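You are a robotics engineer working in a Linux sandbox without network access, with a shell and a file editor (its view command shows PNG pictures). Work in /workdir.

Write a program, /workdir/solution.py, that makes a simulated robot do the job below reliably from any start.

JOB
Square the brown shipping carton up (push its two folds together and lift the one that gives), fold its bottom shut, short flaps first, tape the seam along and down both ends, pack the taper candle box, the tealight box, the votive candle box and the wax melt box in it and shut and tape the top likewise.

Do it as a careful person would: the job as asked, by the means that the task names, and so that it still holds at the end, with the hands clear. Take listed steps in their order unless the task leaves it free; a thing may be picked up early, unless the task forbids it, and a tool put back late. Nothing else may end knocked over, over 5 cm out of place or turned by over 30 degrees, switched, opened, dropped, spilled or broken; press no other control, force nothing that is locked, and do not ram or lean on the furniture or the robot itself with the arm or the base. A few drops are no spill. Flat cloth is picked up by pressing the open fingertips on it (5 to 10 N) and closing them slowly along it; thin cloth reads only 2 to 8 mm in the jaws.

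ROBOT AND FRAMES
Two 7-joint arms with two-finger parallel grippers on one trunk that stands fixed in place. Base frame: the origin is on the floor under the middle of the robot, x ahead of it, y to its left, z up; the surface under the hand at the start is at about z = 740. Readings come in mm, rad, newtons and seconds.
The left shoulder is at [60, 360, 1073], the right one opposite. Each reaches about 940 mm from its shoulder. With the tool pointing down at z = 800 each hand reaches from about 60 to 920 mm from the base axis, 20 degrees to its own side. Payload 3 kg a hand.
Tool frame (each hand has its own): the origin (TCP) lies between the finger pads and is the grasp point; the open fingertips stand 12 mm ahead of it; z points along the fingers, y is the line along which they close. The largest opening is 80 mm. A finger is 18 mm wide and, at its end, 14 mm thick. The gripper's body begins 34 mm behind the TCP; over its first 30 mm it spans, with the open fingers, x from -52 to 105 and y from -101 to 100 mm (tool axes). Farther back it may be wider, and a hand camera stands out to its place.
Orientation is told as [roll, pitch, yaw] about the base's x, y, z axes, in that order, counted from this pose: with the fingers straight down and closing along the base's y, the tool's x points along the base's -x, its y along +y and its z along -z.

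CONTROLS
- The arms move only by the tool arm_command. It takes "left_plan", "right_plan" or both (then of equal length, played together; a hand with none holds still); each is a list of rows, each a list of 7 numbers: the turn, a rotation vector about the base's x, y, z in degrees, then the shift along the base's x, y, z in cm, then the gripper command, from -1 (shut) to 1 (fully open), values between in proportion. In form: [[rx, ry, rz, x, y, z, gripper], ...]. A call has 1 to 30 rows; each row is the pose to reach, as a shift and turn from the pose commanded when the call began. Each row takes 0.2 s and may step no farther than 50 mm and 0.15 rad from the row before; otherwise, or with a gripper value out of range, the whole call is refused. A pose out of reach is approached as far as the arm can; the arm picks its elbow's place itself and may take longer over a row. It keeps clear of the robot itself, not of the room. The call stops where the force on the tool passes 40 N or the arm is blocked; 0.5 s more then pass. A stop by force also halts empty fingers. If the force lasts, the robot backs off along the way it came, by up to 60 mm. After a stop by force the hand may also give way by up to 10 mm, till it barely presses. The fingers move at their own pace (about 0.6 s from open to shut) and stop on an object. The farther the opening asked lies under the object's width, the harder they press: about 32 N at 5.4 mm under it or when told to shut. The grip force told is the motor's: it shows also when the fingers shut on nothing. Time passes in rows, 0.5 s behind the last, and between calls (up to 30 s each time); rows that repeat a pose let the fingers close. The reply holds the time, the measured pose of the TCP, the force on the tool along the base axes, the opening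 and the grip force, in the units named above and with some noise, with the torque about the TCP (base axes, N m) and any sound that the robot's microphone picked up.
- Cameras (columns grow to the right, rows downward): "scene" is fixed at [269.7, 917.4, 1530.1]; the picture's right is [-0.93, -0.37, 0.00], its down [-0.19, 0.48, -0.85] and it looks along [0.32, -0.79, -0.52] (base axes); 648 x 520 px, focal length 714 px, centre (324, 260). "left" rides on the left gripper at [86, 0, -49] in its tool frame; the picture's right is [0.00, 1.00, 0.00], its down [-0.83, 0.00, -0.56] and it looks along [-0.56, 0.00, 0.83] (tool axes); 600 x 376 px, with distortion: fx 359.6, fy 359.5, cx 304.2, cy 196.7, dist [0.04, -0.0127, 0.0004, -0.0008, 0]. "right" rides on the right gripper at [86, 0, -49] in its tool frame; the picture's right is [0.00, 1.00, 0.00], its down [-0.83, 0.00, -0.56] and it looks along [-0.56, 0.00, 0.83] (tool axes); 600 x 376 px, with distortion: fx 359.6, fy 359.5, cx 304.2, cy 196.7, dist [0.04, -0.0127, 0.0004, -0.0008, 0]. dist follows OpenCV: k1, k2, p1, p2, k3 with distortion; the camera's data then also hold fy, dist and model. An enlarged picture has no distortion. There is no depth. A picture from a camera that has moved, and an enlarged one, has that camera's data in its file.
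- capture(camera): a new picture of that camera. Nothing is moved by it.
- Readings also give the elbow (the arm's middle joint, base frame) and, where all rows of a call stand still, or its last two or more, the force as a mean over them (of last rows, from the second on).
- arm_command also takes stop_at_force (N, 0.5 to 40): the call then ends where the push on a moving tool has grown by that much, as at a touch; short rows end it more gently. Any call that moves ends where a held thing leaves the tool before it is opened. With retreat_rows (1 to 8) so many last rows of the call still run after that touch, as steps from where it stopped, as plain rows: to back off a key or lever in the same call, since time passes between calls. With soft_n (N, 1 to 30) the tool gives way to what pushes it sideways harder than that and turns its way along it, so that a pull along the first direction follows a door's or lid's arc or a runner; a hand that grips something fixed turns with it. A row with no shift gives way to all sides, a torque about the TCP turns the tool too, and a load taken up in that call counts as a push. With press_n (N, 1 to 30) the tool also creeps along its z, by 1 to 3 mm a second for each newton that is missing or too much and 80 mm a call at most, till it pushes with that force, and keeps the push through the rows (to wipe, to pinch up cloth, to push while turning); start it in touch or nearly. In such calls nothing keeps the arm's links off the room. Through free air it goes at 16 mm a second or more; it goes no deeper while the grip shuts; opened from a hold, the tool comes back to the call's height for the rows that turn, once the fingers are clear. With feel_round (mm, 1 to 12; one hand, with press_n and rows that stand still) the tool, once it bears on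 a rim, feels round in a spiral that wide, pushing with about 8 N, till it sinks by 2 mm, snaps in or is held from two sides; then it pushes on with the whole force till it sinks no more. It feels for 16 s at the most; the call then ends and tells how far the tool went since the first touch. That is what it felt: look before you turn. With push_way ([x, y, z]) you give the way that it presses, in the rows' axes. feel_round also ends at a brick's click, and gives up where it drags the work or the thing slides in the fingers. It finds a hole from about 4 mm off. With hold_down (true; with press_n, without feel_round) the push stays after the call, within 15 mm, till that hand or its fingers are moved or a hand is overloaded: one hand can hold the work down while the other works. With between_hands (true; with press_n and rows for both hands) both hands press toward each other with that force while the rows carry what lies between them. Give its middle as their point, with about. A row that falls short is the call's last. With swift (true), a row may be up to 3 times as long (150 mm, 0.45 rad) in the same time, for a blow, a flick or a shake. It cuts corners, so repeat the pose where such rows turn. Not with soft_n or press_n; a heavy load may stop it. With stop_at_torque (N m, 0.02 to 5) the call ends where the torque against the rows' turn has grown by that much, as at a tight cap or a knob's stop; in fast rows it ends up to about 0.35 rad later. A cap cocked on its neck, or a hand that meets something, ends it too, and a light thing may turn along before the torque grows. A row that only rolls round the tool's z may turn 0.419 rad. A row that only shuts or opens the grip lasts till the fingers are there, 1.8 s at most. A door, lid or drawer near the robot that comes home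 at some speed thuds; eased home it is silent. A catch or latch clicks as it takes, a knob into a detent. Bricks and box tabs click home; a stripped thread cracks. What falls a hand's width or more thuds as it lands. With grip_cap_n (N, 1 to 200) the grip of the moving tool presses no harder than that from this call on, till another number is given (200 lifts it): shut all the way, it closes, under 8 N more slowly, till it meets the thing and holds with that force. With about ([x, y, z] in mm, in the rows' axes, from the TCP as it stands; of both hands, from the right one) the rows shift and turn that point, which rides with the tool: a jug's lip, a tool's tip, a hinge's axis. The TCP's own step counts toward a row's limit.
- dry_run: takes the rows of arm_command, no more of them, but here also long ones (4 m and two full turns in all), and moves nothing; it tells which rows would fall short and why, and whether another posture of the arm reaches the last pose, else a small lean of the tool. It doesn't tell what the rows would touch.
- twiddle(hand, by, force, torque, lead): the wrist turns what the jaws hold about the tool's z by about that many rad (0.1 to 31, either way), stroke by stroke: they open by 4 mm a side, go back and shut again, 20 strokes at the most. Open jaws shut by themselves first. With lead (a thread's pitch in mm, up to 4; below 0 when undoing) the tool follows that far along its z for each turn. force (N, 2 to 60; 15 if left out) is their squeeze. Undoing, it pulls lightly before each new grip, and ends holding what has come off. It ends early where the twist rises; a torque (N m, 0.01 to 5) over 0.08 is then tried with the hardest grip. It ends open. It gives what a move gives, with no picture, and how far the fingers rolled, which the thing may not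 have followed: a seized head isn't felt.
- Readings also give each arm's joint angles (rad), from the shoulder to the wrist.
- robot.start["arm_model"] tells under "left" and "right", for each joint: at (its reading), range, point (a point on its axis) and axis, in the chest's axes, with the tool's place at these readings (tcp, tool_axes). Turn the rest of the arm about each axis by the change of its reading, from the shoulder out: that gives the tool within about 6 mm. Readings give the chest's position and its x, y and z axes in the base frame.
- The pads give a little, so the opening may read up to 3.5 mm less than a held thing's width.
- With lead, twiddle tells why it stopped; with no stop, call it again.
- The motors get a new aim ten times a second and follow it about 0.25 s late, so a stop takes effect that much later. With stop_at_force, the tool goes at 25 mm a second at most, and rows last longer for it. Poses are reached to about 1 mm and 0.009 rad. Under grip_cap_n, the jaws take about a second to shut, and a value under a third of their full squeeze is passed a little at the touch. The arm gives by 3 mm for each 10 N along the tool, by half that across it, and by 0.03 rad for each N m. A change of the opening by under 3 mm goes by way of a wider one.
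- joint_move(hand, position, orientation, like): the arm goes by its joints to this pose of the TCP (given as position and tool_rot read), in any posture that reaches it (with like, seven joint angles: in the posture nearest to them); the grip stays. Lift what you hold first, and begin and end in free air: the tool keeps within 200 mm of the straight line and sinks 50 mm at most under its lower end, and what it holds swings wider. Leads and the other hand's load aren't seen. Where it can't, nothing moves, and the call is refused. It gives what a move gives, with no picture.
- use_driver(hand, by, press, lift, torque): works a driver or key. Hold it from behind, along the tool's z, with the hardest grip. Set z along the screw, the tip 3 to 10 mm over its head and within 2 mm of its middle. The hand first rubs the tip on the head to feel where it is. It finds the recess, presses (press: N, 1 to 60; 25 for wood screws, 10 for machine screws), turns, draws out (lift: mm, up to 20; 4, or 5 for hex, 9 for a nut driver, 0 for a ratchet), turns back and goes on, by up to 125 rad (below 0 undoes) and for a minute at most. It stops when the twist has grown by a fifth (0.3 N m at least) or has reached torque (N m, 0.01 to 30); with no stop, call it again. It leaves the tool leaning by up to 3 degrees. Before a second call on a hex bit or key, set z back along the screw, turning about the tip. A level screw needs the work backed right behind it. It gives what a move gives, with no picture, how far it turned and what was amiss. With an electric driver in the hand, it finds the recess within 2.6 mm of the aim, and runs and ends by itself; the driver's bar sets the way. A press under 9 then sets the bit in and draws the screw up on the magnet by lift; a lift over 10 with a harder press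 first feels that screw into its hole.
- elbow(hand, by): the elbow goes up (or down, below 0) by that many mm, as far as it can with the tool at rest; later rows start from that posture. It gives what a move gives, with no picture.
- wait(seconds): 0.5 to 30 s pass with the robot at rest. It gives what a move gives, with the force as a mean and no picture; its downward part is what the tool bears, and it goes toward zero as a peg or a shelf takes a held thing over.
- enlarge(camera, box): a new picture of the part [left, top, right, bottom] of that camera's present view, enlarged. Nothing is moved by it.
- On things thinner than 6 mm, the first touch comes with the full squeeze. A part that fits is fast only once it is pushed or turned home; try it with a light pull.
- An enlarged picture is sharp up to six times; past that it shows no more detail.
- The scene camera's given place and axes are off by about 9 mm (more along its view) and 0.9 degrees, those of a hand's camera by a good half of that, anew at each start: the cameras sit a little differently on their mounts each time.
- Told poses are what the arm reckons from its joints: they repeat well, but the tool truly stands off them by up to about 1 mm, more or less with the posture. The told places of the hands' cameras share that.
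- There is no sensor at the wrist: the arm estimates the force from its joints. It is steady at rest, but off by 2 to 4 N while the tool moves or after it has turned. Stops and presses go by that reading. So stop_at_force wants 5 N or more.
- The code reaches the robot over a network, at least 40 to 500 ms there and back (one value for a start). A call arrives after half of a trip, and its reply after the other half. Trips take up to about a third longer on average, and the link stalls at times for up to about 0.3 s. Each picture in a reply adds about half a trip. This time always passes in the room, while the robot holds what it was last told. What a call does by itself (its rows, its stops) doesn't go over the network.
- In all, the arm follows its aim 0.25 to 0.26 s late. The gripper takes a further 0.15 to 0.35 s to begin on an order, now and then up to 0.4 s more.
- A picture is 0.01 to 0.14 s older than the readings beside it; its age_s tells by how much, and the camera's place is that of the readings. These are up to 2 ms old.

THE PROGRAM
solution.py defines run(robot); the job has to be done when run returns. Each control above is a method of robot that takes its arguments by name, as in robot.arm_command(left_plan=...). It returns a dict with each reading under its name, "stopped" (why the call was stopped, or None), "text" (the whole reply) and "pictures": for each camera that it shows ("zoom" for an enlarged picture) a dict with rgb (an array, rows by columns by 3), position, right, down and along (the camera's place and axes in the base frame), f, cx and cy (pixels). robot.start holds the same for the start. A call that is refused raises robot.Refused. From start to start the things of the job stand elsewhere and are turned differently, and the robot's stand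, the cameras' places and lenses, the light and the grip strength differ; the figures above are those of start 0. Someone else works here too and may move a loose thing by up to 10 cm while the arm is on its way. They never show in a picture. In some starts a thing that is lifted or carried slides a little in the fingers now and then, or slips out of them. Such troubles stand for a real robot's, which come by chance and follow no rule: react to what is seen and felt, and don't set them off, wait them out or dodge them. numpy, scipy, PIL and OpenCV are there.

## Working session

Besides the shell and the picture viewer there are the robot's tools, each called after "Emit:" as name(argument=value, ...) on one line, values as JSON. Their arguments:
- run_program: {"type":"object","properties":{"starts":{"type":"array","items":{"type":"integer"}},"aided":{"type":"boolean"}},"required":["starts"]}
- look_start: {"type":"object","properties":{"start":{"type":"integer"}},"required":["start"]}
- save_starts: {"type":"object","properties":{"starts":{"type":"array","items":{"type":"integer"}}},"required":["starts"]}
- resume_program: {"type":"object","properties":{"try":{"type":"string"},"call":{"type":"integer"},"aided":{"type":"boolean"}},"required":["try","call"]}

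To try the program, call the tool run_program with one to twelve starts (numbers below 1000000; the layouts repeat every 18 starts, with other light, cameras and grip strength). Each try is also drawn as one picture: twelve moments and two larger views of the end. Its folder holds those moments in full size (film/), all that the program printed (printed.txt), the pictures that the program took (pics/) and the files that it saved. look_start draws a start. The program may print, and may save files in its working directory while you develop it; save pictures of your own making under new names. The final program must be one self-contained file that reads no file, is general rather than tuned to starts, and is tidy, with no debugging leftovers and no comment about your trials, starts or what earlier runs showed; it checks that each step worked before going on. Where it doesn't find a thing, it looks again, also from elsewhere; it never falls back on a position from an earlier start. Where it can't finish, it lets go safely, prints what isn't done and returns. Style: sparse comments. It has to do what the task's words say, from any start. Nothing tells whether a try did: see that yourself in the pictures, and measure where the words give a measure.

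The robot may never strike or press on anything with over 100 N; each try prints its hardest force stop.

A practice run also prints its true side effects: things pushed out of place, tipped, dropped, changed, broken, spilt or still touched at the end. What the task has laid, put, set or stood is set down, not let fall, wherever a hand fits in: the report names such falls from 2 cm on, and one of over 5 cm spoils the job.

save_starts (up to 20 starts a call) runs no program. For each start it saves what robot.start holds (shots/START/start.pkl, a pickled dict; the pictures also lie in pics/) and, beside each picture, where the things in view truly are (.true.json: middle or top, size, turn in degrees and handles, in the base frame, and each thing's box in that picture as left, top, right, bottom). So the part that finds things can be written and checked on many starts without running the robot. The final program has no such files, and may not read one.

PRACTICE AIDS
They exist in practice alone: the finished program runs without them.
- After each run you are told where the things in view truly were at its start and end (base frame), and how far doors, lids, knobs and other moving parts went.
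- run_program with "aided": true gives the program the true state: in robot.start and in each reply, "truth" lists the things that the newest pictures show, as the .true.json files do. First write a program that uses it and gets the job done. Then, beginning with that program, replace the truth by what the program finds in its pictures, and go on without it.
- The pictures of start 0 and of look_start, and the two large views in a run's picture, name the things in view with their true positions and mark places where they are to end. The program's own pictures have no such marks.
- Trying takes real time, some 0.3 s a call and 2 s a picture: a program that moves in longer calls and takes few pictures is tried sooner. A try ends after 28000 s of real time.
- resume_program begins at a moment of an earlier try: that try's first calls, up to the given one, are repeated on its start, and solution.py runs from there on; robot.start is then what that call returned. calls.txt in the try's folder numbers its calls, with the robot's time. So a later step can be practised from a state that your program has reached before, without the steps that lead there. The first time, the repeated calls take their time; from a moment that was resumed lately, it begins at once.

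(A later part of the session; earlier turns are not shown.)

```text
truly, at the start (base frame, mm): taper candle box middle [559.0, -371.0, 753.0], turned -138.0 degrees; brown shipping carton inside top [475.0, 72.0, 828.0], turned -92.0 degrees; tealight box middle [749.0, -267.0, 757.0], turned -42.0 degrees; votive candle box middle [710.0, -456.0, 761.0], turned -174.0 degrees; wax melt box middle [428.0, -285.0, 754.0], turned -92.0 degrees; red tape gun middle [771.0, 241.0, 769.0], turned -69.0 degrees; brown shipping carton left top flap middle [610.0, 103.0, 749.0], turned to 0.0 degrees (shut 90.0, open 0.0); brown shipping carton right top flap middle [602.0, -137.0, 745.0], turned to -0.0 degrees (shut 90.0, open 0.0); brown shipping carton front top flap middle [613.0, 68.0, 742.0], turned to 0.0 degrees (shut 90.0, open 0.0); brown shipping carton left wall middle [520.0, 106.0, 749.0], turned to 2.0 degrees (shut 90.0, open 0.0); brown shipping carton right wall middle [513.0, -134.0, 745.0], turned to 2.0 degrees (shut 90.0, open 0.0); brown shipping carton back top flap middle [608.0, -102.0, 752.0], turned to 0.0 degrees (shut 90.0, open 0.0); brown shipping carton back wall middle [514.0, -99.0, 752.0], turned to 178.0 degrees (shut 90.0, open 0.0); brown shipping carton left bottom flap middle [430.0, 109.0, 749.0], turned to 0.0 degrees (shut 90.0, open 0.0); brown shipping carton back bottom flap middle [420.0, -96.0, 752.0], turned to 0.0 degrees (shut 90.0, open 0.0); brown shipping carton front bottom flap middle [425.0, 74.0, 742.0], turned to 0.0 degrees (shut 90.0, open 0.0)
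truly, at the end (base frame, mm): brown shipping carton middle [463.0, 113.0, 792.0], turned 22.0 degrees; brown shipping carton back top flap middle [512.0, -8.0, 843.0], turned to 90.3 degrees (shut 90.0, open 0.0); brown shipping carton back wall middle [528.0, -48.0, 792.0], turned to 90.6 degrees (shut 90.0, open 0.0); brown shipping carton left top flap middle [422.0, 4.0, 839.0], turned to 90.0 degrees (shut 90.0, open 0.0); brown shipping carton right top flap middle [569.0, 61.0, 839.0], turned to 90.0 degrees (shut 90.0, open 0.0); brown shipping carton left wall middle [382.0, -12.0, 792.0], turned to 89.4 degrees (shut 90.0, open 0.0); brown shipping carton front top flap middle [479.0, 73.0, 843.0], turned to 90.1 degrees (shut 90.0, open 0.0)
truly, parts that move: brown shipping carton left top flap turns from 90 (shut) to 0 (open) degrees: 0 at the start, 0 to 103.8 on the way, 90 at the end; brown shipping carton right top flap turns from 90 (shut) to 0 (open) degrees: -0 at the start, -0 to 110.1 on the way, 90 at the end; brown shipping carton front top flap turns from 90 (shut) to 0 (open) degrees: 0 at the start, -0.4 to 90.3 on the way, 90.1 at the end; brown shipping carton left wall turns from 90 (shut) to 0 (open) degrees: 2 at the start, 2 to 132.5 on the way, 89.4 at the end; brown shipping carton right wall turns from 90 (shut) to 0 (open) degrees: 2 at the start, 2 to 89.9 on the way, 89.4 at the end; brown shipping carton back top flap turns from 90 (shut) to 0 (open) degrees: 0 at the start, -2 to 90.3 on the way, 90.3 at the end; brown shipping carton back wall turns from 90 (shut) to 0 (open) degrees: 178 at the start, 47.5 to 178 on the way, 90.6 at the end; brown shipping carton left bottom flap turns from 90 (shut) to 0 (open) degrees: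 0 at the start, 0 to 121.8 on the way, 89.7 at the end

start 144: the program ran to its end; ended at 551 s after 261 calls; force stops 0; side effects: none; picture: runs/068_start144/film.png
truly, at the start (base frame, mm): brown shipping carton middle [544.0, 7.0, 742.0], turned -84.0 degrees; taper candle box middle [551.0, -375.0, 753.0], turned -147.0 degrees; brown shipping carton inside top [499.0, 2.0, 828.0], turned -84.0 degrees; tealight box middle [852.0, -373.0, 757.0], turned -140.0 degrees; votive candle box middle [796.0, -227.0, 761.0], turned 64.0 degrees; wax melt box middle [710.0, -389.0, 754.0], turned -67.0 degrees; brown shipping carton left top flap middle [630.0, 51.0, 749.0], turned to 0.0 degrees (shut 90.0, open 0.0); brown shipping carton front top flap middle [637.0, 16.0, 742.0], turned to 0.0 degrees (shut 90.0, open 0.0); brown shipping carton left wall middle [540.0, 42.0, 749.0], turned to 2.0 degrees (shut 90.0, open 0.0); brown shipping carton right bottom flap middle [474.0, -206.0, 745.0], turned to -0.0 degrees (shut 90.0, open 0.0); brown shipping carton back bottom flap middle [467.0, -171.0, 752.0], turned to 0.0 degrees (shut 90.0, open 0.0); brown shipping carton right wall middle [564.0, -197.0, 745.0], turned to 2.0 degrees (shut 90.0, open 0.0); red tape gun middle [887.0, 175.0, 769.0], turned -79.0 degrees; brown shipping carton back wall middle [560.0, -162.0, 752.0], turned to 178.0 degrees (shut 90.0, open 0.0); brown shipping carton left bottom flap middle [451.0, 33.0, 749.0], turned to 0.0 degrees (shut 90.0, open 0.0); brown shipping carton front bottom flap middle [450.0, -2.0, 742.0], turned to 0.0 degrees (shut 90.0, open 0.0)
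truly, at the end (base frame, mm): brown shipping carton middle [497.0, 135.0, 876.0], turned -157.0 degrees; taper candle box middle [551.0, -375.0, 753.0], turned -147.0 degrees; tealight box middle [852.0, -373.0, 757.0], turned -140.0 degrees; votive candle box middle [796.0, -227.0, 761.0], turned 64.0 degrees; wax melt box middle [710.0, -389.0, 754.0], turned -67.0 degrees; brown shipping carton back bottom flap middle [551.0, 1.0, 958.0], turned to 44.0 degrees (shut 90.0, open 0.0); brown shipping carton back wall middle [563.0, -26.0, 876.0], turned to 90.6 degrees (shut 90.0, open 0.0); brown shipping carton right bottom flap middle [457.0, 24.0, 925.0], turned to 87.3 degrees (shut 90.0, open 0.0); brown shipping carton front bottom flap middle [507.0, 111.0, 962.0], turned to 37.0 degrees (shut 90.0, open 0.0); brown shipping carton back top flap middle [562.0, -25.0, 783.0], turned to 1.2 degrees (shut 90.0, open 0.0); brown shipping carton left bottom flap middle [602.0, 85.0, 926.0], turned to 86.7 degrees (shut 90.0, open 0.0); brown shipping carton left wall middle [642.0, 101.0, 876.0], turned to 89.4 degrees (shut 90.0, open 0.0); brown shipping carton front top flap middle [497.0, 134.0, 783.0], turned to 0.7 degrees (shut 90.0, open 0.0)
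truly, parts that move: brown shipping carton left top flap turns from 90 (shut) to 0 (open) degrees: 0 at the start, 0 to 0.3 on the way, 0.3 at the end; brown shipping carton front top flap turns from 90 (shut) to 0 (open) degrees: 0 at the start, -0.6 to 0.9 on the way, 0.7 at the end; brown shipping carton left wall turns from 90 (shut) to 0 (open) degrees: 2 at the start, 2 to 133.2 on the way, 89.4 at the end; brown shipping carton right bottom flap turns from 90 (shut) to 0 (open) degrees: -0 at the start, -0 to 122.4 on the way, 87.3 at the end; brown shipping carton back bottom flap turns from 90 (shut) to 0 (open) degrees: 0 at the start, -2.9 to 48.5 on the way, 44 at the end; brown shipping carton right wall turns from 90 (shut) to 0 (open) degrees: 2 at the start, 2 to 89.9 on the way, 89.4 at the end; brown shipping carton back wall turns from 90 (shut) to 0 (open) degrees: 178 at the start, 46.8 to 178 on the way, 90.6 at the end; brown shipping carton left bottom flap turns from 90 (shut) to 0 (open) degrees: 0 at the start, 0 to 121 on the way, 86.7 at the end
Folding and taping the bottom: stopped in row 24 (left hand): the held thing left the tool; the commanded pose is now the measured one.
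Folding and taping the bottom: the tape gun is out of reach.
Folding and taping the bottom: the tape gun is out of reach.
Folding and taping the bottom: the tape gun is out of reach.
Not done: folding and taping the bottom; putting the tape gun down; turning the carton over; packing the taper candle box; packing the tealight box; packing the votive candle box; packing the wax melt box; folding and taping the top; putting the tape gun back; taking the hands away.

start 145: the program ran to its end; ended at 1162 s after 652 calls; force stops 0; side effects: none; picture: runs/068_start145/film.png
truly, at the start (base frame, mm): brown shipping carton middle [396.0, 19.0, 742.0], turned -81.0 degrees; taper candle box middle [392.0, -411.0, 753.0], turned -147.0 degrees; brown shipping carton inside top [352.0, 12.0, 828.0], turned -81.0 degrees; tealight box middle [688.0, -181.0, 757.0], turned -116.0 degrees; votive candle box middle [737.0, -352.0, 761.0], turned 109.0 degrees; wax melt box middle [526.0, -518.0, 754.0], turned 88.0 degrees; red tape gun middle [684.0, 223.0, 769.0], turned -84.0 degrees; brown shipping carton left top flap middle [480.0, 67.0, 749.0], turned to 0.0 degrees (shut 90.0, open 0.0); brown shipping carton front top flap middle [489.0, 33.0, 742.0], turned to 0.0 degrees (shut 90.0, open 0.0); brown shipping carton right wall middle [427.0, -184.0, 745.0], turned to 2.0 degrees (shut 90.0, open 0.0); brown shipping carton right top flap middle [516.0, -170.0, 745.0], turned to -0.0 degrees (shut 90.0, open 0.0); brown shipping carton back wall middle [422.0, -149.0, 752.0], turned to 178.0 degrees (shut 90.0, open 0.0); brown shipping carton back bottom flap middle [329.0, -163.0, 752.0], turned to 0.0 degrees (shut 90.0, open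 0.0); brown shipping carton back top flap middle [515.0, -135.0, 752.0], turned to 0.0 degrees (shut 90.0, open 0.0); brown shipping carton left wall middle [391.0, 54.0, 749.0], turned to 2.0 degrees (shut 90.0, open 0.0); brown shipping carton left bottom flap middle [302.0, 40.0, 749.0], turned to 0.0 degrees (shut 90.0, open 0.0)
truly, at the end (base frame, mm): brown shipping carton middle [441.0, 87.0, 792.0], turned 14.0 degrees; brown shipping carton back top flap middle [474.0, -39.0, 843.0], turned to 90.3 degrees (shut 90.0, open 0.0); brown shipping carton back wall middle [484.0, -81.0, 792.0], turned to 90.4 degrees (shut 90.0, open 0.0); brown shipping carton left top flap middle [386.0, -16.0, 839.0], turned to 90.0 degrees (shut 90.0, open 0.0); brown shipping carton right top flap middle [539.0, 22.0, 839.0], turned to 90.0 degrees (shut 90.0, open 0.0); brown shipping carton front top flap middle [452.0, 45.0, 843.0], turned to 90.2 degrees (shut 90.0, open 0.0); brown shipping carton right wall middle [581.0, 32.0, 792.0], turned to 89.6 degrees (shut 90.0, open 0.0)
truly, parts that move: brown shipping carton left top flap turns from 90 (shut) to 0 (open) degrees: 0 at the start, 0 to 103.7 on the way, 90 at the end; brown shipping carton front top flap turns from 90 (shut) to 0 (open) degrees: 0 at the start, -0.2 to 90.3 on the way, 90.2 at the end; brown shipping carton right wall turns from 90 (shut) to 0 (open) degrees: 2 at the start, 2 to 89.9 on the way, 89.6 at the end; brown shipping carton right top flap turns from 90 (shut) to 0 (open) degrees: -0 at the start, -0 to 110.1 on the way, 90 at the end; brown shipping carton back wall turns from 90 (shut) to 0 (open) degrees: 178 at the start, 47.7 to 178 on the way, 90.4 at the end; brown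 shipping carton back bottom flap turns from 90 (shut) to 0 (open) degrees: 0 at the start, -2.7 to 90.3 on the way, 90 at the end; brown shipping carton back top flap turns from 90 (shut) to 0 (open) degrees: 0 at the start, -2.5 to 90.3 on the way, 90.3 at the end; brown shipping carton left wall turns from 90 (shut) to 0 (open) degrees: 2 at the start, 2 to 132.3 on the way, 89.6 at the end
Packing the tealight box: stopped in row 5 (right hand): the held thing left the tool; the commanded pose is now the measured one.

start 146: the program ran to its end; ended at 1109 s after 585 calls; force stops 0; side effects: none; picture: runs/068_start146/film.png
truly, at the start (base frame, mm): brown shipping carton middle [530.0, 55.0, 742.0], turned -90.0 degrees; taper candle box middle [435.0, -343.0, 753.0], turned 113.0 degrees; brown shipping carton inside top [485.0, 55.0, 828.0], turned -90.0 degrees; tealight box middle [583.0, -304.0, 757.0], turned -93.0 degrees; votive candle box middle [837.0, -135.0, 761.0], turned -135.0 degrees; wax melt box middle [704.0, -440.0, 754.0], turned 137.0 degrees; brown shipping carton left top flap middle [620.0, 90.0, 749.0], turned to 0.0 degrees (shut 90.0, open 0.0); brown shipping carton left wall middle [530.0, 90.0, 749.0], turned to 2.0 degrees (shut 90.0, open 0.0); red tape gun middle [754.0, 221.0, 769.0], turned -80.0 degrees; brown shipping carton front top flap middle [624.0, 55.0, 742.0], turned to 0.0 degrees (shut 90.0, open 0.0); brown shipping carton left bottom flap middle [440.0, 90.0, 749.0], turned to 0.0 degrees (shut 90.0, open 0.0); brown shipping carton front bottom flap middle [436.0, 55.0, 742.0], turned to 0.0 degrees (shut 90.0, open 0.0); brown shipping carton back top flap middle [624.0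, -115.0, 752.0], turned to 0.0 degrees (shut 90.0, open 0.0); brown shipping carton back wall middle [530.0, -115.0, 752.0], turned to 178.0 degrees (shut 90.0, open 0.0); brown shipping carton right wall middle [530.0, -150.0, 745.0], turned to 2.0 degrees (shut 90.0, open 0.0); brown shipping carton right top flap middle [620.0, -150.0, 745.0], turned to -0.0 degrees (shut 90.0, open 0.0)
truly, at the end (base frame, mm): brown shipping carton middle [463.0, 112.0, 792.0], turned 20.0 degrees; brown shipping carton back top flap middle [509.0, -10.0, 843.0], turned to 90.3 degrees (shut 90.0, open 0.0); brown shipping carton back wall middle [524.0, -51.0, 792.0], turned to 90.6 degrees (shut 90.0, open 0.0); brown shipping carton left top flap middle [420.0, 4.0, 839.0], turned to 90.0 degrees (shut 90.0, open 0.0); brown shipping carton right top flap middle [567.0, 58.0, 839.0], turned to 90.0 degrees (shut 90.0, open 0.0); brown shipping carton left wall middle [379.0, -12.0, 792.0], turned to 89.4 degrees (shut 90.0, open 0.0); brown shipping carton front top flap middle [478.0, 71.0, 843.0], turned to 90.2 degrees (shut 90.0, open 0.0)
truly, parts that move: brown shipping carton left top flap turns from 90 (shut) to 0 (open) degrees: 0 at the start, 0 to 103.8 on the way, 90 at the end; brown shipping carton left wall turns from 90 (shut) to 0 (open) degrees: 2 at the start, 2 to 133.2 on the way, 89.4 at the end; brown shipping carton front top flap turns from 90 (shut) to 0 (open) degrees: 0 at the start, -0.4 to 90.3 on the way, 90.2 at the end; brown shipping carton left bottom flap turns from 90 (shut) to 0 (open) degrees: 0 at the start, 0 to 121.3 on the way, 89.7 at the end; brown shipping carton front bottom flap turns from 90 (shut) to 0 (open) degrees: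 0 at the start, -1.5 to 90.3 on the way, 90 at the end; brown shipping carton back top flap turns from 90 (shut) to 0 (open) degrees: 0 at the start, -2.2 to 90.3 on the way, 90.3 at the end; brown shipping carton back wall turns from 90 (shut) to 0 (open) degrees: 178 at the start, 46.8 to 178 on the way, 90.6 at the end; brown shipping carton right wall turns from 90 (shut) to 0 (open) degrees: 2 at the start, 2 to 89.9 on the way, 89.4 at the end

start 147: the program ran to its end; ended at 1166 s after 581 calls; force stops 0; side effects: none; picture: runs/068_start147/film.png
truly, at the start (base frame, mm): brown shipping carton middle [562.0, 153.0, 742.0], turned -105.0 degrees; taper candle box middle [600.0, -254.0, 753.0], turned 5.0 degrees; brown shipping carton inside top [519.0, 164.0, 828.0], turned -105.0 degrees; tealight box middle [705.0, -76.0, 757.0], turned -89.0 degrees; votive candle box middle [773.0, -277.0, 761.0], turned -140.0 degrees; wax melt box middle [841.0, -57.0, 754.0], turned -128.0 degrees; brown shipping carton left wall middle [571.0, 187.0, 749.0], turned to 2.0 degrees (shut 90.0, open 0.0); brown shipping carton left top flap middle [658.0, 164.0, 749.0], turned to 0.0 degrees (shut 90.0, open 0.0); brown shipping carton left bottom flap middle [484.0, 210.0, 749.0], turned to 0.0 degrees (shut 90.0, open 0.0); brown shipping carton front top flap middle [652.0, 129.0, 742.0], turned to 0.0 degrees (shut 90.0, open 0.0); red tape gun middle [766.0, 293.0, 769.0], turned -84.0 degrees; brown shipping carton front bottom flap middle [471.0, 177.0, 742.0], turned to 0.0 degrees (shut 90.0, open 0.0); brown shipping carton right top flap middle [596.0, -68.0, 745.0], turned to -0.0 degrees (shut 90.0, open 0.0); brown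 shipping carton right wall middle [509.0, -45.0, 745.0], turned to 2.0 degrees (shut 90.0, open 0.0); brown shipping carton back top flap middle [609.0, -35.0, 752.0], turned to 0.0 degrees (shut 90.0, open 0.0); brown shipping carton back wall middle [518.0, -11.0, 752.0], turned to 178.0 degrees (shut 90.0, open 0.0)
truly, at the end (base frame, mm): brown shipping carton middle [493.0, 139.0, 792.0], turned 21.0 degrees; brown shipping carton back top flap middle [542.0, 18.0, 843.0], turned to 90.3 degrees (shut 90.0, open 0.0); brown shipping carton back wall middle [558.0, -22.0, 792.0], turned to 90.7 degrees (shut 90.0, open 0.0); brown shipping carton front top flap middle [508.0, 99.0, 843.0], turned to 90.2 degrees (shut 90.0, open 0.0)
truly, parts that move: brown shipping carton left wall turns from 90 (shut) to 0 (open) degrees: 2 at the start, 2 to 133 on the way, 89.3 at the end; brown shipping carton left top flap turns from 90 (shut) to 0 (open) degrees: 0 at the start, 0 to 103.8 on the way, 90 at the end; brown shipping carton left bottom flap turns from 90 (shut) to 0 (open) degrees: 0 at the start, 0 to 119.6 on the way, 89.7 at the end; brown shipping carton front top flap turns from 90 (shut) to 0 (open) degrees: 0 at the start, -0.7 to 90.3 on the way, 90.2 at the end; brown shipping carton front bottom flap turns from 90 (shut) to 0 (open) degrees: 0 at the start, -1.5 to 90.3 on the way, 90 at the end; brown shipping carton right top flap turns from 90 (shut) to 0 (open) degrees: -0 at the start, -0 to 110 on the way, 90 at the end; brown shipping carton right wall turns from 90 (shut) to 0 (open) degrees: 2 at the start, 2 to 91.7 on the way, 89.3 at the end; brown shipping carton back top flap turns from 90 (shut) to 0 (open) degrees: 0 at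 the start, -2.1 to 90.3 on the way, 90.3 at the end

start 148: the program ran to its end; ended at 1193 s after 604 calls; force stops 0; side effects: none; picture: runs/068_start148/film.png
truly, at the start (base frame, mm): brown shipping carton middle [530.0, 105.0, 742.0], turned -90.0 degrees; taper candle box middle [564.0, -319.0, 753.0], turned 118.0 degrees; brown shipping carton inside top [485.0, 105.0, 828.0], turned -90.0 degrees; tealight box middle [818.0, -17.0, 757.0], turned 93.0 degrees; votive candle box middle [725.0, -66.0, 761.0], turned -173.0 degrees; wax melt box middle [702.0, -293.0, 754.0], turned 58.0 degrees; brown shipping carton left bottom flap middle [440.0, 140.0, 749.0], turned to 0.0 degrees (shut 90.0, open 0.0); brown shipping carton right wall middle [530.0, -100.0, 745.0], turned to 2.0 degrees (shut 90.0, open 0.0); brown shipping carton left wall middle [530.0, 140.0, 749.0], turned to 2.0 degrees (shut 90.0, open 0.0); brown shipping carton right bottom flap middle [440.0, -100.0, 745.0], turned to -0.0 degrees (shut 90.0, open 0.0); brown shipping carton front bottom flap middle [436.0, 105.0, 742.0], turned to 0.0 degrees (shut 90.0, open 0.0); brown shipping carton back wall middle [530.0, -65.0, 752.0], turned to 178.0 degrees (shut 90.0, open 0.0); brown shipping carton right top flap middle [620.0, -100.0, 745.0], turned to -0.0 degrees (shut 90.0, open 0.0); brown shipping carton back bottom flap middle [436.0, -65.0, 752.0], turned to 0.0 degrees (shut 90.0, open 0.0); brown shipping carton left top flap middle [620.0, 140.0, 749.0], turned to 0.0 degrees (shut 90.0, open 0.0); brown shipping carton back top flap middle [624.0, -65.0, 752.0], turned to 0.0 degrees (shut 90.0, open 0.0)
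truly, at the end (base frame, mm): brown shipping carton middle [466.0, 113.0, 792.0], turned 20.0 degrees; brown shipping carton back top flap middle [513.0, -8.0, 843.0], turned to 90.3 degrees (shut 90.0, open 0.0); brown shipping carton back wall middle [528.0, -49.0, 792.0], turned to 90.8 degrees (shut 90.0, open 0.0); brown shipping carton left top flap middle [423.0, 5.0, 839.0], turned to 90.0 degrees (shut 90.0, open 0.0); brown shipping carton right top flap middle [571.0, 59.0, 839.0], turned to 90.0 degrees (shut 90.0, open 0.0); brown shipping carton front top flap middle [481.0, 73.0, 843.0], turned to 90.2 degrees (shut 90.0, open 0.0)
truly, parts that move: brown shipping carton left bottom flap turns from 90 (shut) to 0 (open) degrees: 0 at the start, 0 to 120.9 on the way, 89.7 at the end; brown shipping carton right wall turns from 90 (shut) to 0 (open) degrees: 2 at the start, 2 to 89.9 on the way, 89.2 at the end; brown shipping carton left wall turns from 90 (shut) to 0 (open) degrees: 2 at the start, 2 to 132.3 on the way, 89.2 at the end; brown shipping carton right bottom flap turns from 90 (shut) to 0 (open) degrees: -0 at the start, -0 to 120.7 on the way, 89.7 at the end; brown shipping carton front bottom flap turns from 90 (shut) to 0 (open) degrees: 0 at the start, -1.5 to 90.3 on the way, 90 at the end; brown shipping carton back wall turns from 90 (shut) to 0 (open) degrees: 178 at the start, 47.7 to 178 on the way, 90.8 at the end; brown shipping carton right top flap turns from 90 (shut) to 0 (open) degrees: -0 at the start, -0 to 110 on the way, 90 at the end; brown shipping carton back bottom flap turns from 90 (shut) to 0 (open) degrees: 0 at the start, -3 to 90.3 on the way, 90 at the end

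start 149: the program ran to its end; ended at 1126 s after 586 calls; force stops 0; side effects: none; picture: runs/068_start149/film.png
truly, at the start (base frame, mm): brown shipping carton middle [593.0, 44.0, 742.0], turned -84.0 degrees; taper candle box middle [550.0, -336.0, 753.0], turned 5.0 degrees; brown shipping carton inside top [549.0, 40.0, 829.0], turned -84.0 degrees; tealight box middle [883.0, -181.0, 757.0], turned 161.0 degrees; votive candle box middle [755.0, -278.0, 761.0], turned 14.0 degrees; wax melt box middle [761.0, -384.0, 754.0], turned 8.0 degrees; brown shipping carton left bottom flap middle [501.0, 70.0, 749.0], turned to 0.0 degrees (shut 90.0, open 0.0); brown shipping carton left wall middle [590.0, 79.0, 749.0], turned to 2.0 degrees (shut 90.0, open 0.0); brown shipping carton front bottom flap middle [500.0, 35.0, 742.0], turned to -0.0 degrees (shut 90.0, open 0.0); brown shipping carton left top flap middle [680.0, 88.0, 749.0], turned to 0.0 degrees (shut 90.0, open 0.0); brown shipping carton front top flap middle [687.0, 53.0, 742.0], turned to -0.0 degrees (shut 90.0, open 0.0); brown shipping carton back bottom flap middle [517.0, -134.0, 752.0], turned to 0.0 degrees (shut 90.0, open 0.0); brown shipping carton back wall middle [610.0, -125.0, 752.0], turned to 178.0 degrees (shut 90.0, open 0.0); brown shipping carton back top flap middle [704.0, -116.0, 752.0], turned to 0.0 degrees (shut 90.0, open 0.0); red tape gun middle [854.0, 271.0, 769.0], turned -80.0 degrees
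truly, at the end (base frame, mm): brown shipping carton middle [504.0, 139.0, 792.0], turned 21.0 degrees; brown shipping carton back top flap middle [554.0, 19.0, 843.0], turned to 90.3 degrees (shut 90.0, open 0.0); brown shipping carton back wall middle [569.0, -21.0, 792.0], turned to 90.8 degrees (shut 90.0, open 0.0); brown shipping carton left top flap middle [463.0, 31.0, 839.0], turned to 90.0 degrees (shut 90.0, open 0.0); brown shipping carton front top flap middle [520.0, 99.0, 843.0], turned to 90.2 degrees (shut 90.0, open 0.0); brown shipping carton left wall middle [423.0, 14.0, 792.0], turned to 89.2 degrees (shut 90.0, open 0.0)
truly, parts that move: brown shipping carton left bottom flap turns from 90 (shut) to 0 (open) degrees: 0 at the start, 0 to 121.6 on the way, 89.7 at the end; brown shipping carton left wall turns from 90 (shut) to 0 (open) degrees: 2 at the start, 2 to 134.3 on the way, 89.2 at the end; brown shipping carton front bottom flap turns from 90 (shut) to 0 (open) degrees: -0 at the start, -1.5 to 90.3 on the way, 90 at the end; brown shipping carton left top flap turns from 90 (shut) to 0 (open) degrees: 0 at the start, 0 to 103.8 on the way, 90 at the end; brown shipping carton front top flap turns from 90 (shut) to 0 (open) degrees: -0 at the start, -0.3 to 90.3 on the way, 90.2 at the end; brown shipping carton back bottom flap turns from 90 (shut) to 0 (open) degrees: 0 at the start, -2.8 to 90.3 on the way, 90 at the end; brown shipping carton back wall turns from 90 (shut) to 0 (open) degrees: 178 at the start, 45.7 to 178 on the way, 90.8 at the end; brown shipping carton back top flap turns from 90 (shut) to 0 (open) degrees: 0 at the start, -1.6 to 90.3 on the way, 90.3 at the end

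start 150: the program ran to its end; ended at 1213 s after 666 calls; force stops 0; side effects: none; picture: runs/068_start150/film.png
truly, at the start (base frame, mm): taper candle box middle [548.0, -289.0, 753.0], turned -166.0 degrees; brown shipping carton inside top [462.0, 99.0, 829.0], turned -87.0 degrees; tealight box middle [738.0, -105.0, 757.0], turned 129.0 degrees; votive candle box middle [769.0, -256.0, 761.0], turned -101.0 degrees; wax melt box middle [524.0, -452.0, 754.0], turned -92.0 degrees; brown shipping carton left wall middle [504.0, 137.0, 749.0], turned to 2.0 degrees (shut 90.0, open 0.0); brown shipping carton left top flap middle [594.0, 143.0, 749.0], turned to 0.0 degrees (shut 90.0, open 0.0); brown shipping carton left bottom flap middle [414.0, 132.0, 749.0], turned to 0.0 degrees (shut 90.0, open 0.0); brown shipping carton front top flap middle [600.0, 108.0, 742.0], turned to -0.0 degrees (shut 90.0, open 0.0); brown shipping carton front bottom flap middle [412.0, 96.0, 742.0], turned to -0.0 degrees (shut 90.0, open 0.0); red tape gun middle [683.0, 258.0, 769.0], turned -76.0 degrees; brown shipping carton back wall middle [516.0, -68.0, 752.0], turned to 178.0 degrees (shut 90.0, open 0.0); brown shipping carton back top flap middle [610.0, -62.0, 752.0], turned to 0.0 degrees (shut 90.0, open 0.0); brown shipping carton back bottom flap middle [423.0, -73.0, 752.0], turned to 0.0 degrees (shut 90.0, open 0.0); brown shipping carton right wall middle [519.0, -103.0, 745.0], turned to 2.0 degrees (shut 90.0, open 0.0); brown shipping carton right top flap middle [608.0, -97.0, 745.0], turned to -0.0 degrees (shut 90.0, open 0.0)
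truly, at the end (base frame, mm): brown shipping carton middle [460.0, 105.0, 792.0], turned 21.0 degrees; brown shipping carton back top flap middle [509.0, -16.0, 843.0], turned to 90.3 degrees (shut 90.0, open 0.0); brown shipping carton back wall middle [525.0, -56.0, 792.0], turned to 90.7 degrees (shut 90.0, open 0.0); brown shipping carton left top flap middle [419.0, -4.0, 839.0], turned to 90.0 degrees (shut 90.0, open 0.0); brown shipping carton right top flap middle [566.0, 52.0, 839.0], turned to 90.0 degrees (shut 90.0, open 0.0); brown shipping carton left wall middle [379.0, -20.0, 792.0], turned to 89.3 degrees (shut 90.0, open 0.0); brown shipping carton front top flap middle [476.0, 65.0, 843.0], turned to 90.2 degrees (shut 90.0, open 0.0); red tape gun middle [680.0, 259.0, 769.0], turned -73.0 degrees
truly, parts that move: brown shipping carton left wall turns from 90 (shut) to 0 (open) degrees: 2 at the start, 2 to 133.1 on the way, 89.3 at the end; brown shipping carton left top flap turns from 90 (shut) to 0 (open) degrees: 0 at the start, 0 to 103.8 on the way, 90 at the end; brown shipping carton left bottom flap turns from 90 (shut) to 0 (open) degrees: 0 at the start, 0 to 121 on the way, 89.7 at the end; brown shipping carton front top flap turns from 90 (shut) to 0 (open) degrees: -0 at the start, -0.5 to 90.3 on the way, 90.2 at the end; brown shipping carton front bottom flap turns from 90 (shut) to 0 (open) degrees: -0 at the start, -1.5 to 90.3 on the way, 90 at the end; brown shipping carton back wall turns from 90 (shut) to 0 (open) degrees: 178 at the start, 46.9 to 178 on the way, 90.7 at the end; brown shipping carton back top flap turns from 90 (shut) to 0 (open) degrees: 0 at the start, -1.9 to 90.3 on the way, 90.3 at the end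; brown shipping carton back bottom flap turns from 90 (shut) to 0 (open) degrees: 0 at the start, -3.1 to 90.3 on the way, 90 at the end
Folding and taping the top: the tape gun slid in the hand.

start 151: the program ran to its end; ended at 1199 s after 640 calls; force stops 0; side effects: none; picture: runs/068_start151/film.png
truly, at the start (base frame, mm): brown shipping carton middle [545.0, 81.0, 742.0], turned -80.0 degrees; taper candle box middle [408.0, -386.0, 753.0], turned 141.0 degrees; brown shipping carton inside top [501.0, 73.0, 828.0], turned -80.0 degrees; tealight box middle [810.0, -28.0, 757.0], turned 76.0 degrees; votive candle box middle [646.0, -272.0, 761.0], turned 14.0 degrees; wax melt box middle [820.0, -380.0, 754.0], turned -7.0 degrees; brown shipping carton left wall middle [539.0, 116.0, 749.0], turned to 2.0 degrees (shut 90.0, open 0.0); brown shipping carton left top flap middle [627.0, 132.0, 749.0], turned to 0.0 degrees (shut 90.0, open 0.0); brown shipping carton front top flap middle [637.0, 98.0, 742.0], turned to 0.0 degrees (shut 90.0, open 0.0); brown shipping carton left bottom flap middle [450.0, 100.0, 749.0], turned to 0.0 degrees (shut 90.0, open 0.0); red tape gun middle [767.0, 278.0, 769.0], turned -99.0 degrees; brown shipping carton front bottom flap middle [452.0, 65.0, 742.0], turned to 0.0 degrees (shut 90.0, open 0.0); brown shipping carton right bottom flap middle [492.0, -136.0, 745.0], turned to -0.0 degrees (shut 90.0, open 0.0); brown shipping carton right wall middle [581.0, -121.0, 745.0], turned to 2.0 degrees (shut 90.0, open 0.0); brown shipping carton back bottom flap middle [482.0, -102.0, 752.0], turned to 0.0 degrees (shut 90.0, open 0.0); brown shipping carton back wall middle [575.0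, -86.0, 752.0], turned to 178.0 degrees (shut 90.0, open 0.0)
truly, at the end (base frame, mm): brown shipping carton middle [461.0, 112.0, 792.0], turned 21.0 degrees; brown shipping carton back top flap middle [509.0, -10.0, 843.0], turned to 90.3 degrees (shut 90.0, open 0.0); brown shipping carton back wall middle [524.0, -50.0, 792.0], turned to 90.7 degrees (shut 90.0, open 0.0); brown shipping carton left top flap middle [419.0, 4.0, 839.0], turned to 90.0 degrees (shut 90.0, open 0.0); brown shipping carton right top flap middle [566.0, 58.0, 839.0], turned to 90.0 degrees (shut 90.0, open 0.0); brown shipping carton left wall middle [378.0, -12.0, 792.0], turned to 89.3 degrees (shut 90.0, open 0.0); brown shipping carton front top flap middle [476.0, 71.0, 843.0], turned to 90.2 degrees (shut 90.0, open 0.0)
truly, parts that move: brown shipping carton left wall turns from 90 (shut) to 0 (open) degrees: 2 at the start, 2 to 135 on the way, 89.3 at the end; brown shipping carton left top flap turns from 90 (shut) to 0 (open) degrees: 0 at the start, 0 to 103.9 on the way, 90 at the end; brown shipping carton front top flap turns from 90 (shut) to 0 (open) degrees: 0 at the start, -0.1 to 90.3 on the way, 90.2 at the end; brown shipping carton left bottom flap turns from 90 (shut) to 0 (open) degrees: 0 at the start, 0 to 120.7 on the way, 89.7 at the end; brown shipping carton front bottom flap turns from 90 (shut) to 0 (open) degrees: 0 at the start, -1.5 to 90.3 on the way, 90 at the end; brown shipping carton right bottom flap turns from 90 (shut) to 0 (open) degrees: -0 at the start, -0 to 122 on the way, 89.7 at the end; brown shipping carton right wall turns from 90 (shut) to 0 (open) degrees: 2 at the start, 2 to 89.9 on the way, 89.3 at the end; brown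 shipping carton back bottom flap turns from 90 (shut) to 0 (open) degrees: 0 at the start, -3 to 90.3 on the way, 90 at the end
Packing the wax melt box: stopped in row 6 (right hand): the held thing left the tool; the commanded pose is now the measured one.
```

View /workdir/runs/068_start144/film.png

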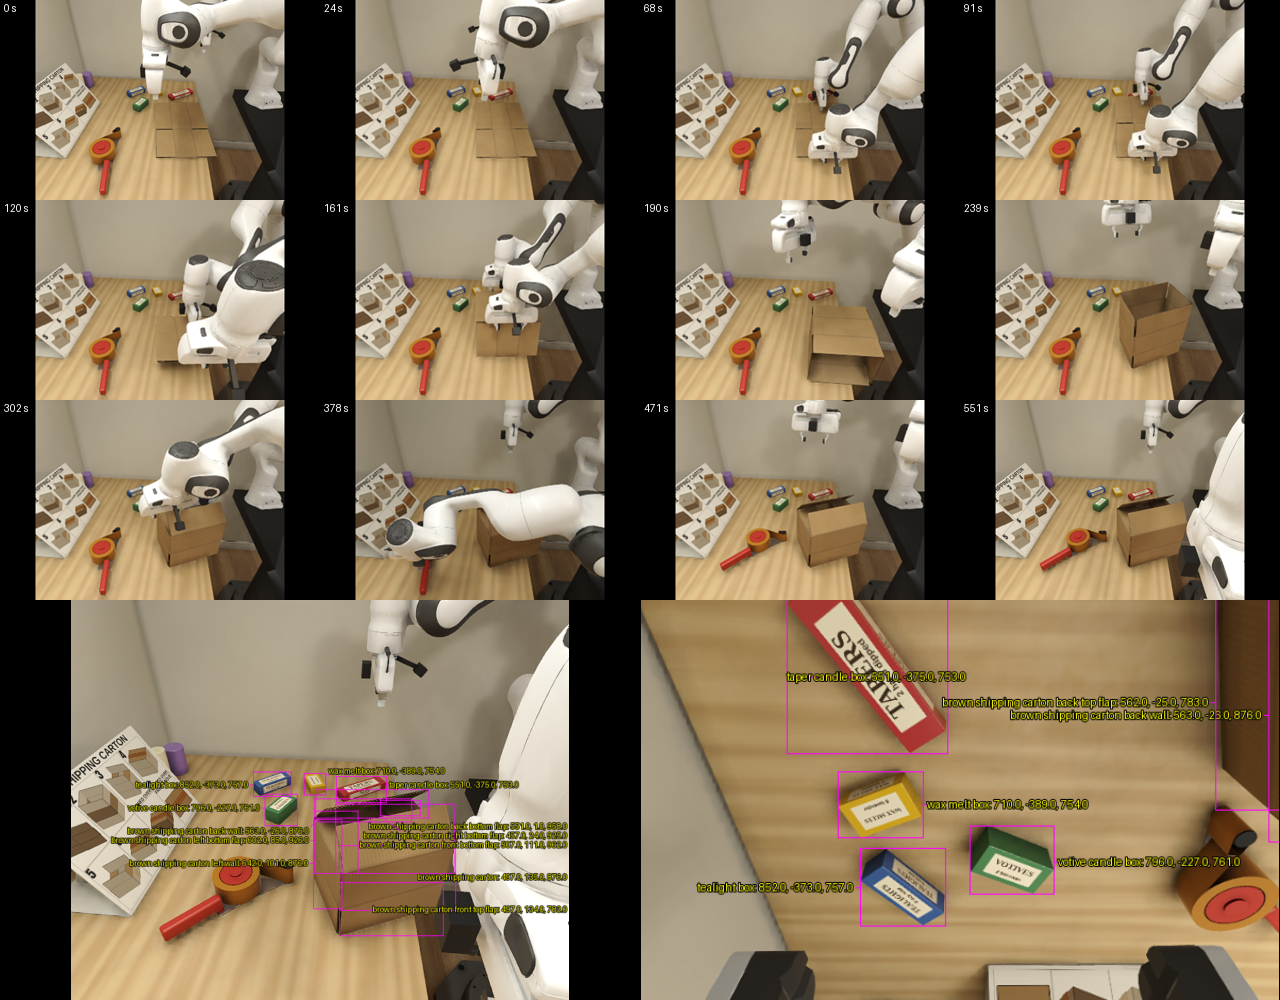

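```bash
cd /workdir; sed -n 205,240p runs/068_start144/calls.txt | cut -c1-220; ls runs/068_start144/pics | grep png | tail -22; ls runs/068_start144; tail -130 runs/068_start140/calls.txt | cut -c1-100 | awk 'NR%6==0'
```

```text
205 439.1 s wait
206 439.5 s capture
207 447.0 s arm_command
208 448.7 s arm_command
209 451.1 s arm_command
210 452.6 s arm_command
211 455.1 s arm_command
212 456.7 s arm_command
213 458.4 s arm_command
214 460.0 s arm_command
215 461.5 s elbow
216 463.3 s arm_command
217 464.6 s wait
218 465.0 s capture
219 465.9 s capture
220 469.8 s arm_command
221 471.4 s arm_command
222 473.1 s arm_command
223 474.7 s arm_command
224 476.4 s arm_command
225 479.6 s arm_command
226 480.9 s wait
227 481.3 s capture
228 482.9 s arm_command
229 486.7 s arm_command
230 488.1 s wait
231 488.4 s capture
232 496.3 s arm_command
233 498.1 s arm_command
234 499.8 s arm_command
235 501.2 s arm_command
236 502.9 s arm_command
237 504.7 s arm_command
238 506.3 s arm_command
239 507.8 s elbow
240 509.5 s arm_command
179_left.png
180_right.png
183_left.png
184_right.png
192_left.png
193_right.png
202_left.png
207_left.png
211_left.png
214_left.png
229_left.png
230_right.png
239_left.png
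243_left.png
256_left.png
257_right.png
266_left.png
270_left.png
283_left.png
284_right.png
293_left.png
297_left.png
calls.txt
film
film.png
pics
printed.txt
solution.py
563 1084.8 s arm_command
569 1093.1 s joint_move
575 1107.3 s arm_command
581 1116.6 s arm_command
587 1123.6 s arm_command
593 1133.3 s arm_command
599 1142.2 s arm_command
605 1147.7 s capture
611 1165.1 s arm_command
617 1173.4 s arm_command
623 1186.2 s wait
629 1198.6 s capture
635 1221.6 s arm_command
641 1237.5 s arm_command
647 1246.0 s arm_command
653 1259.5 s arm_command
659 1268.9 s arm_command
665 1277.9 s arm_command
671 1289.5 s arm_command
677 1297.5 s wait
683 1306.1 s arm_command
```

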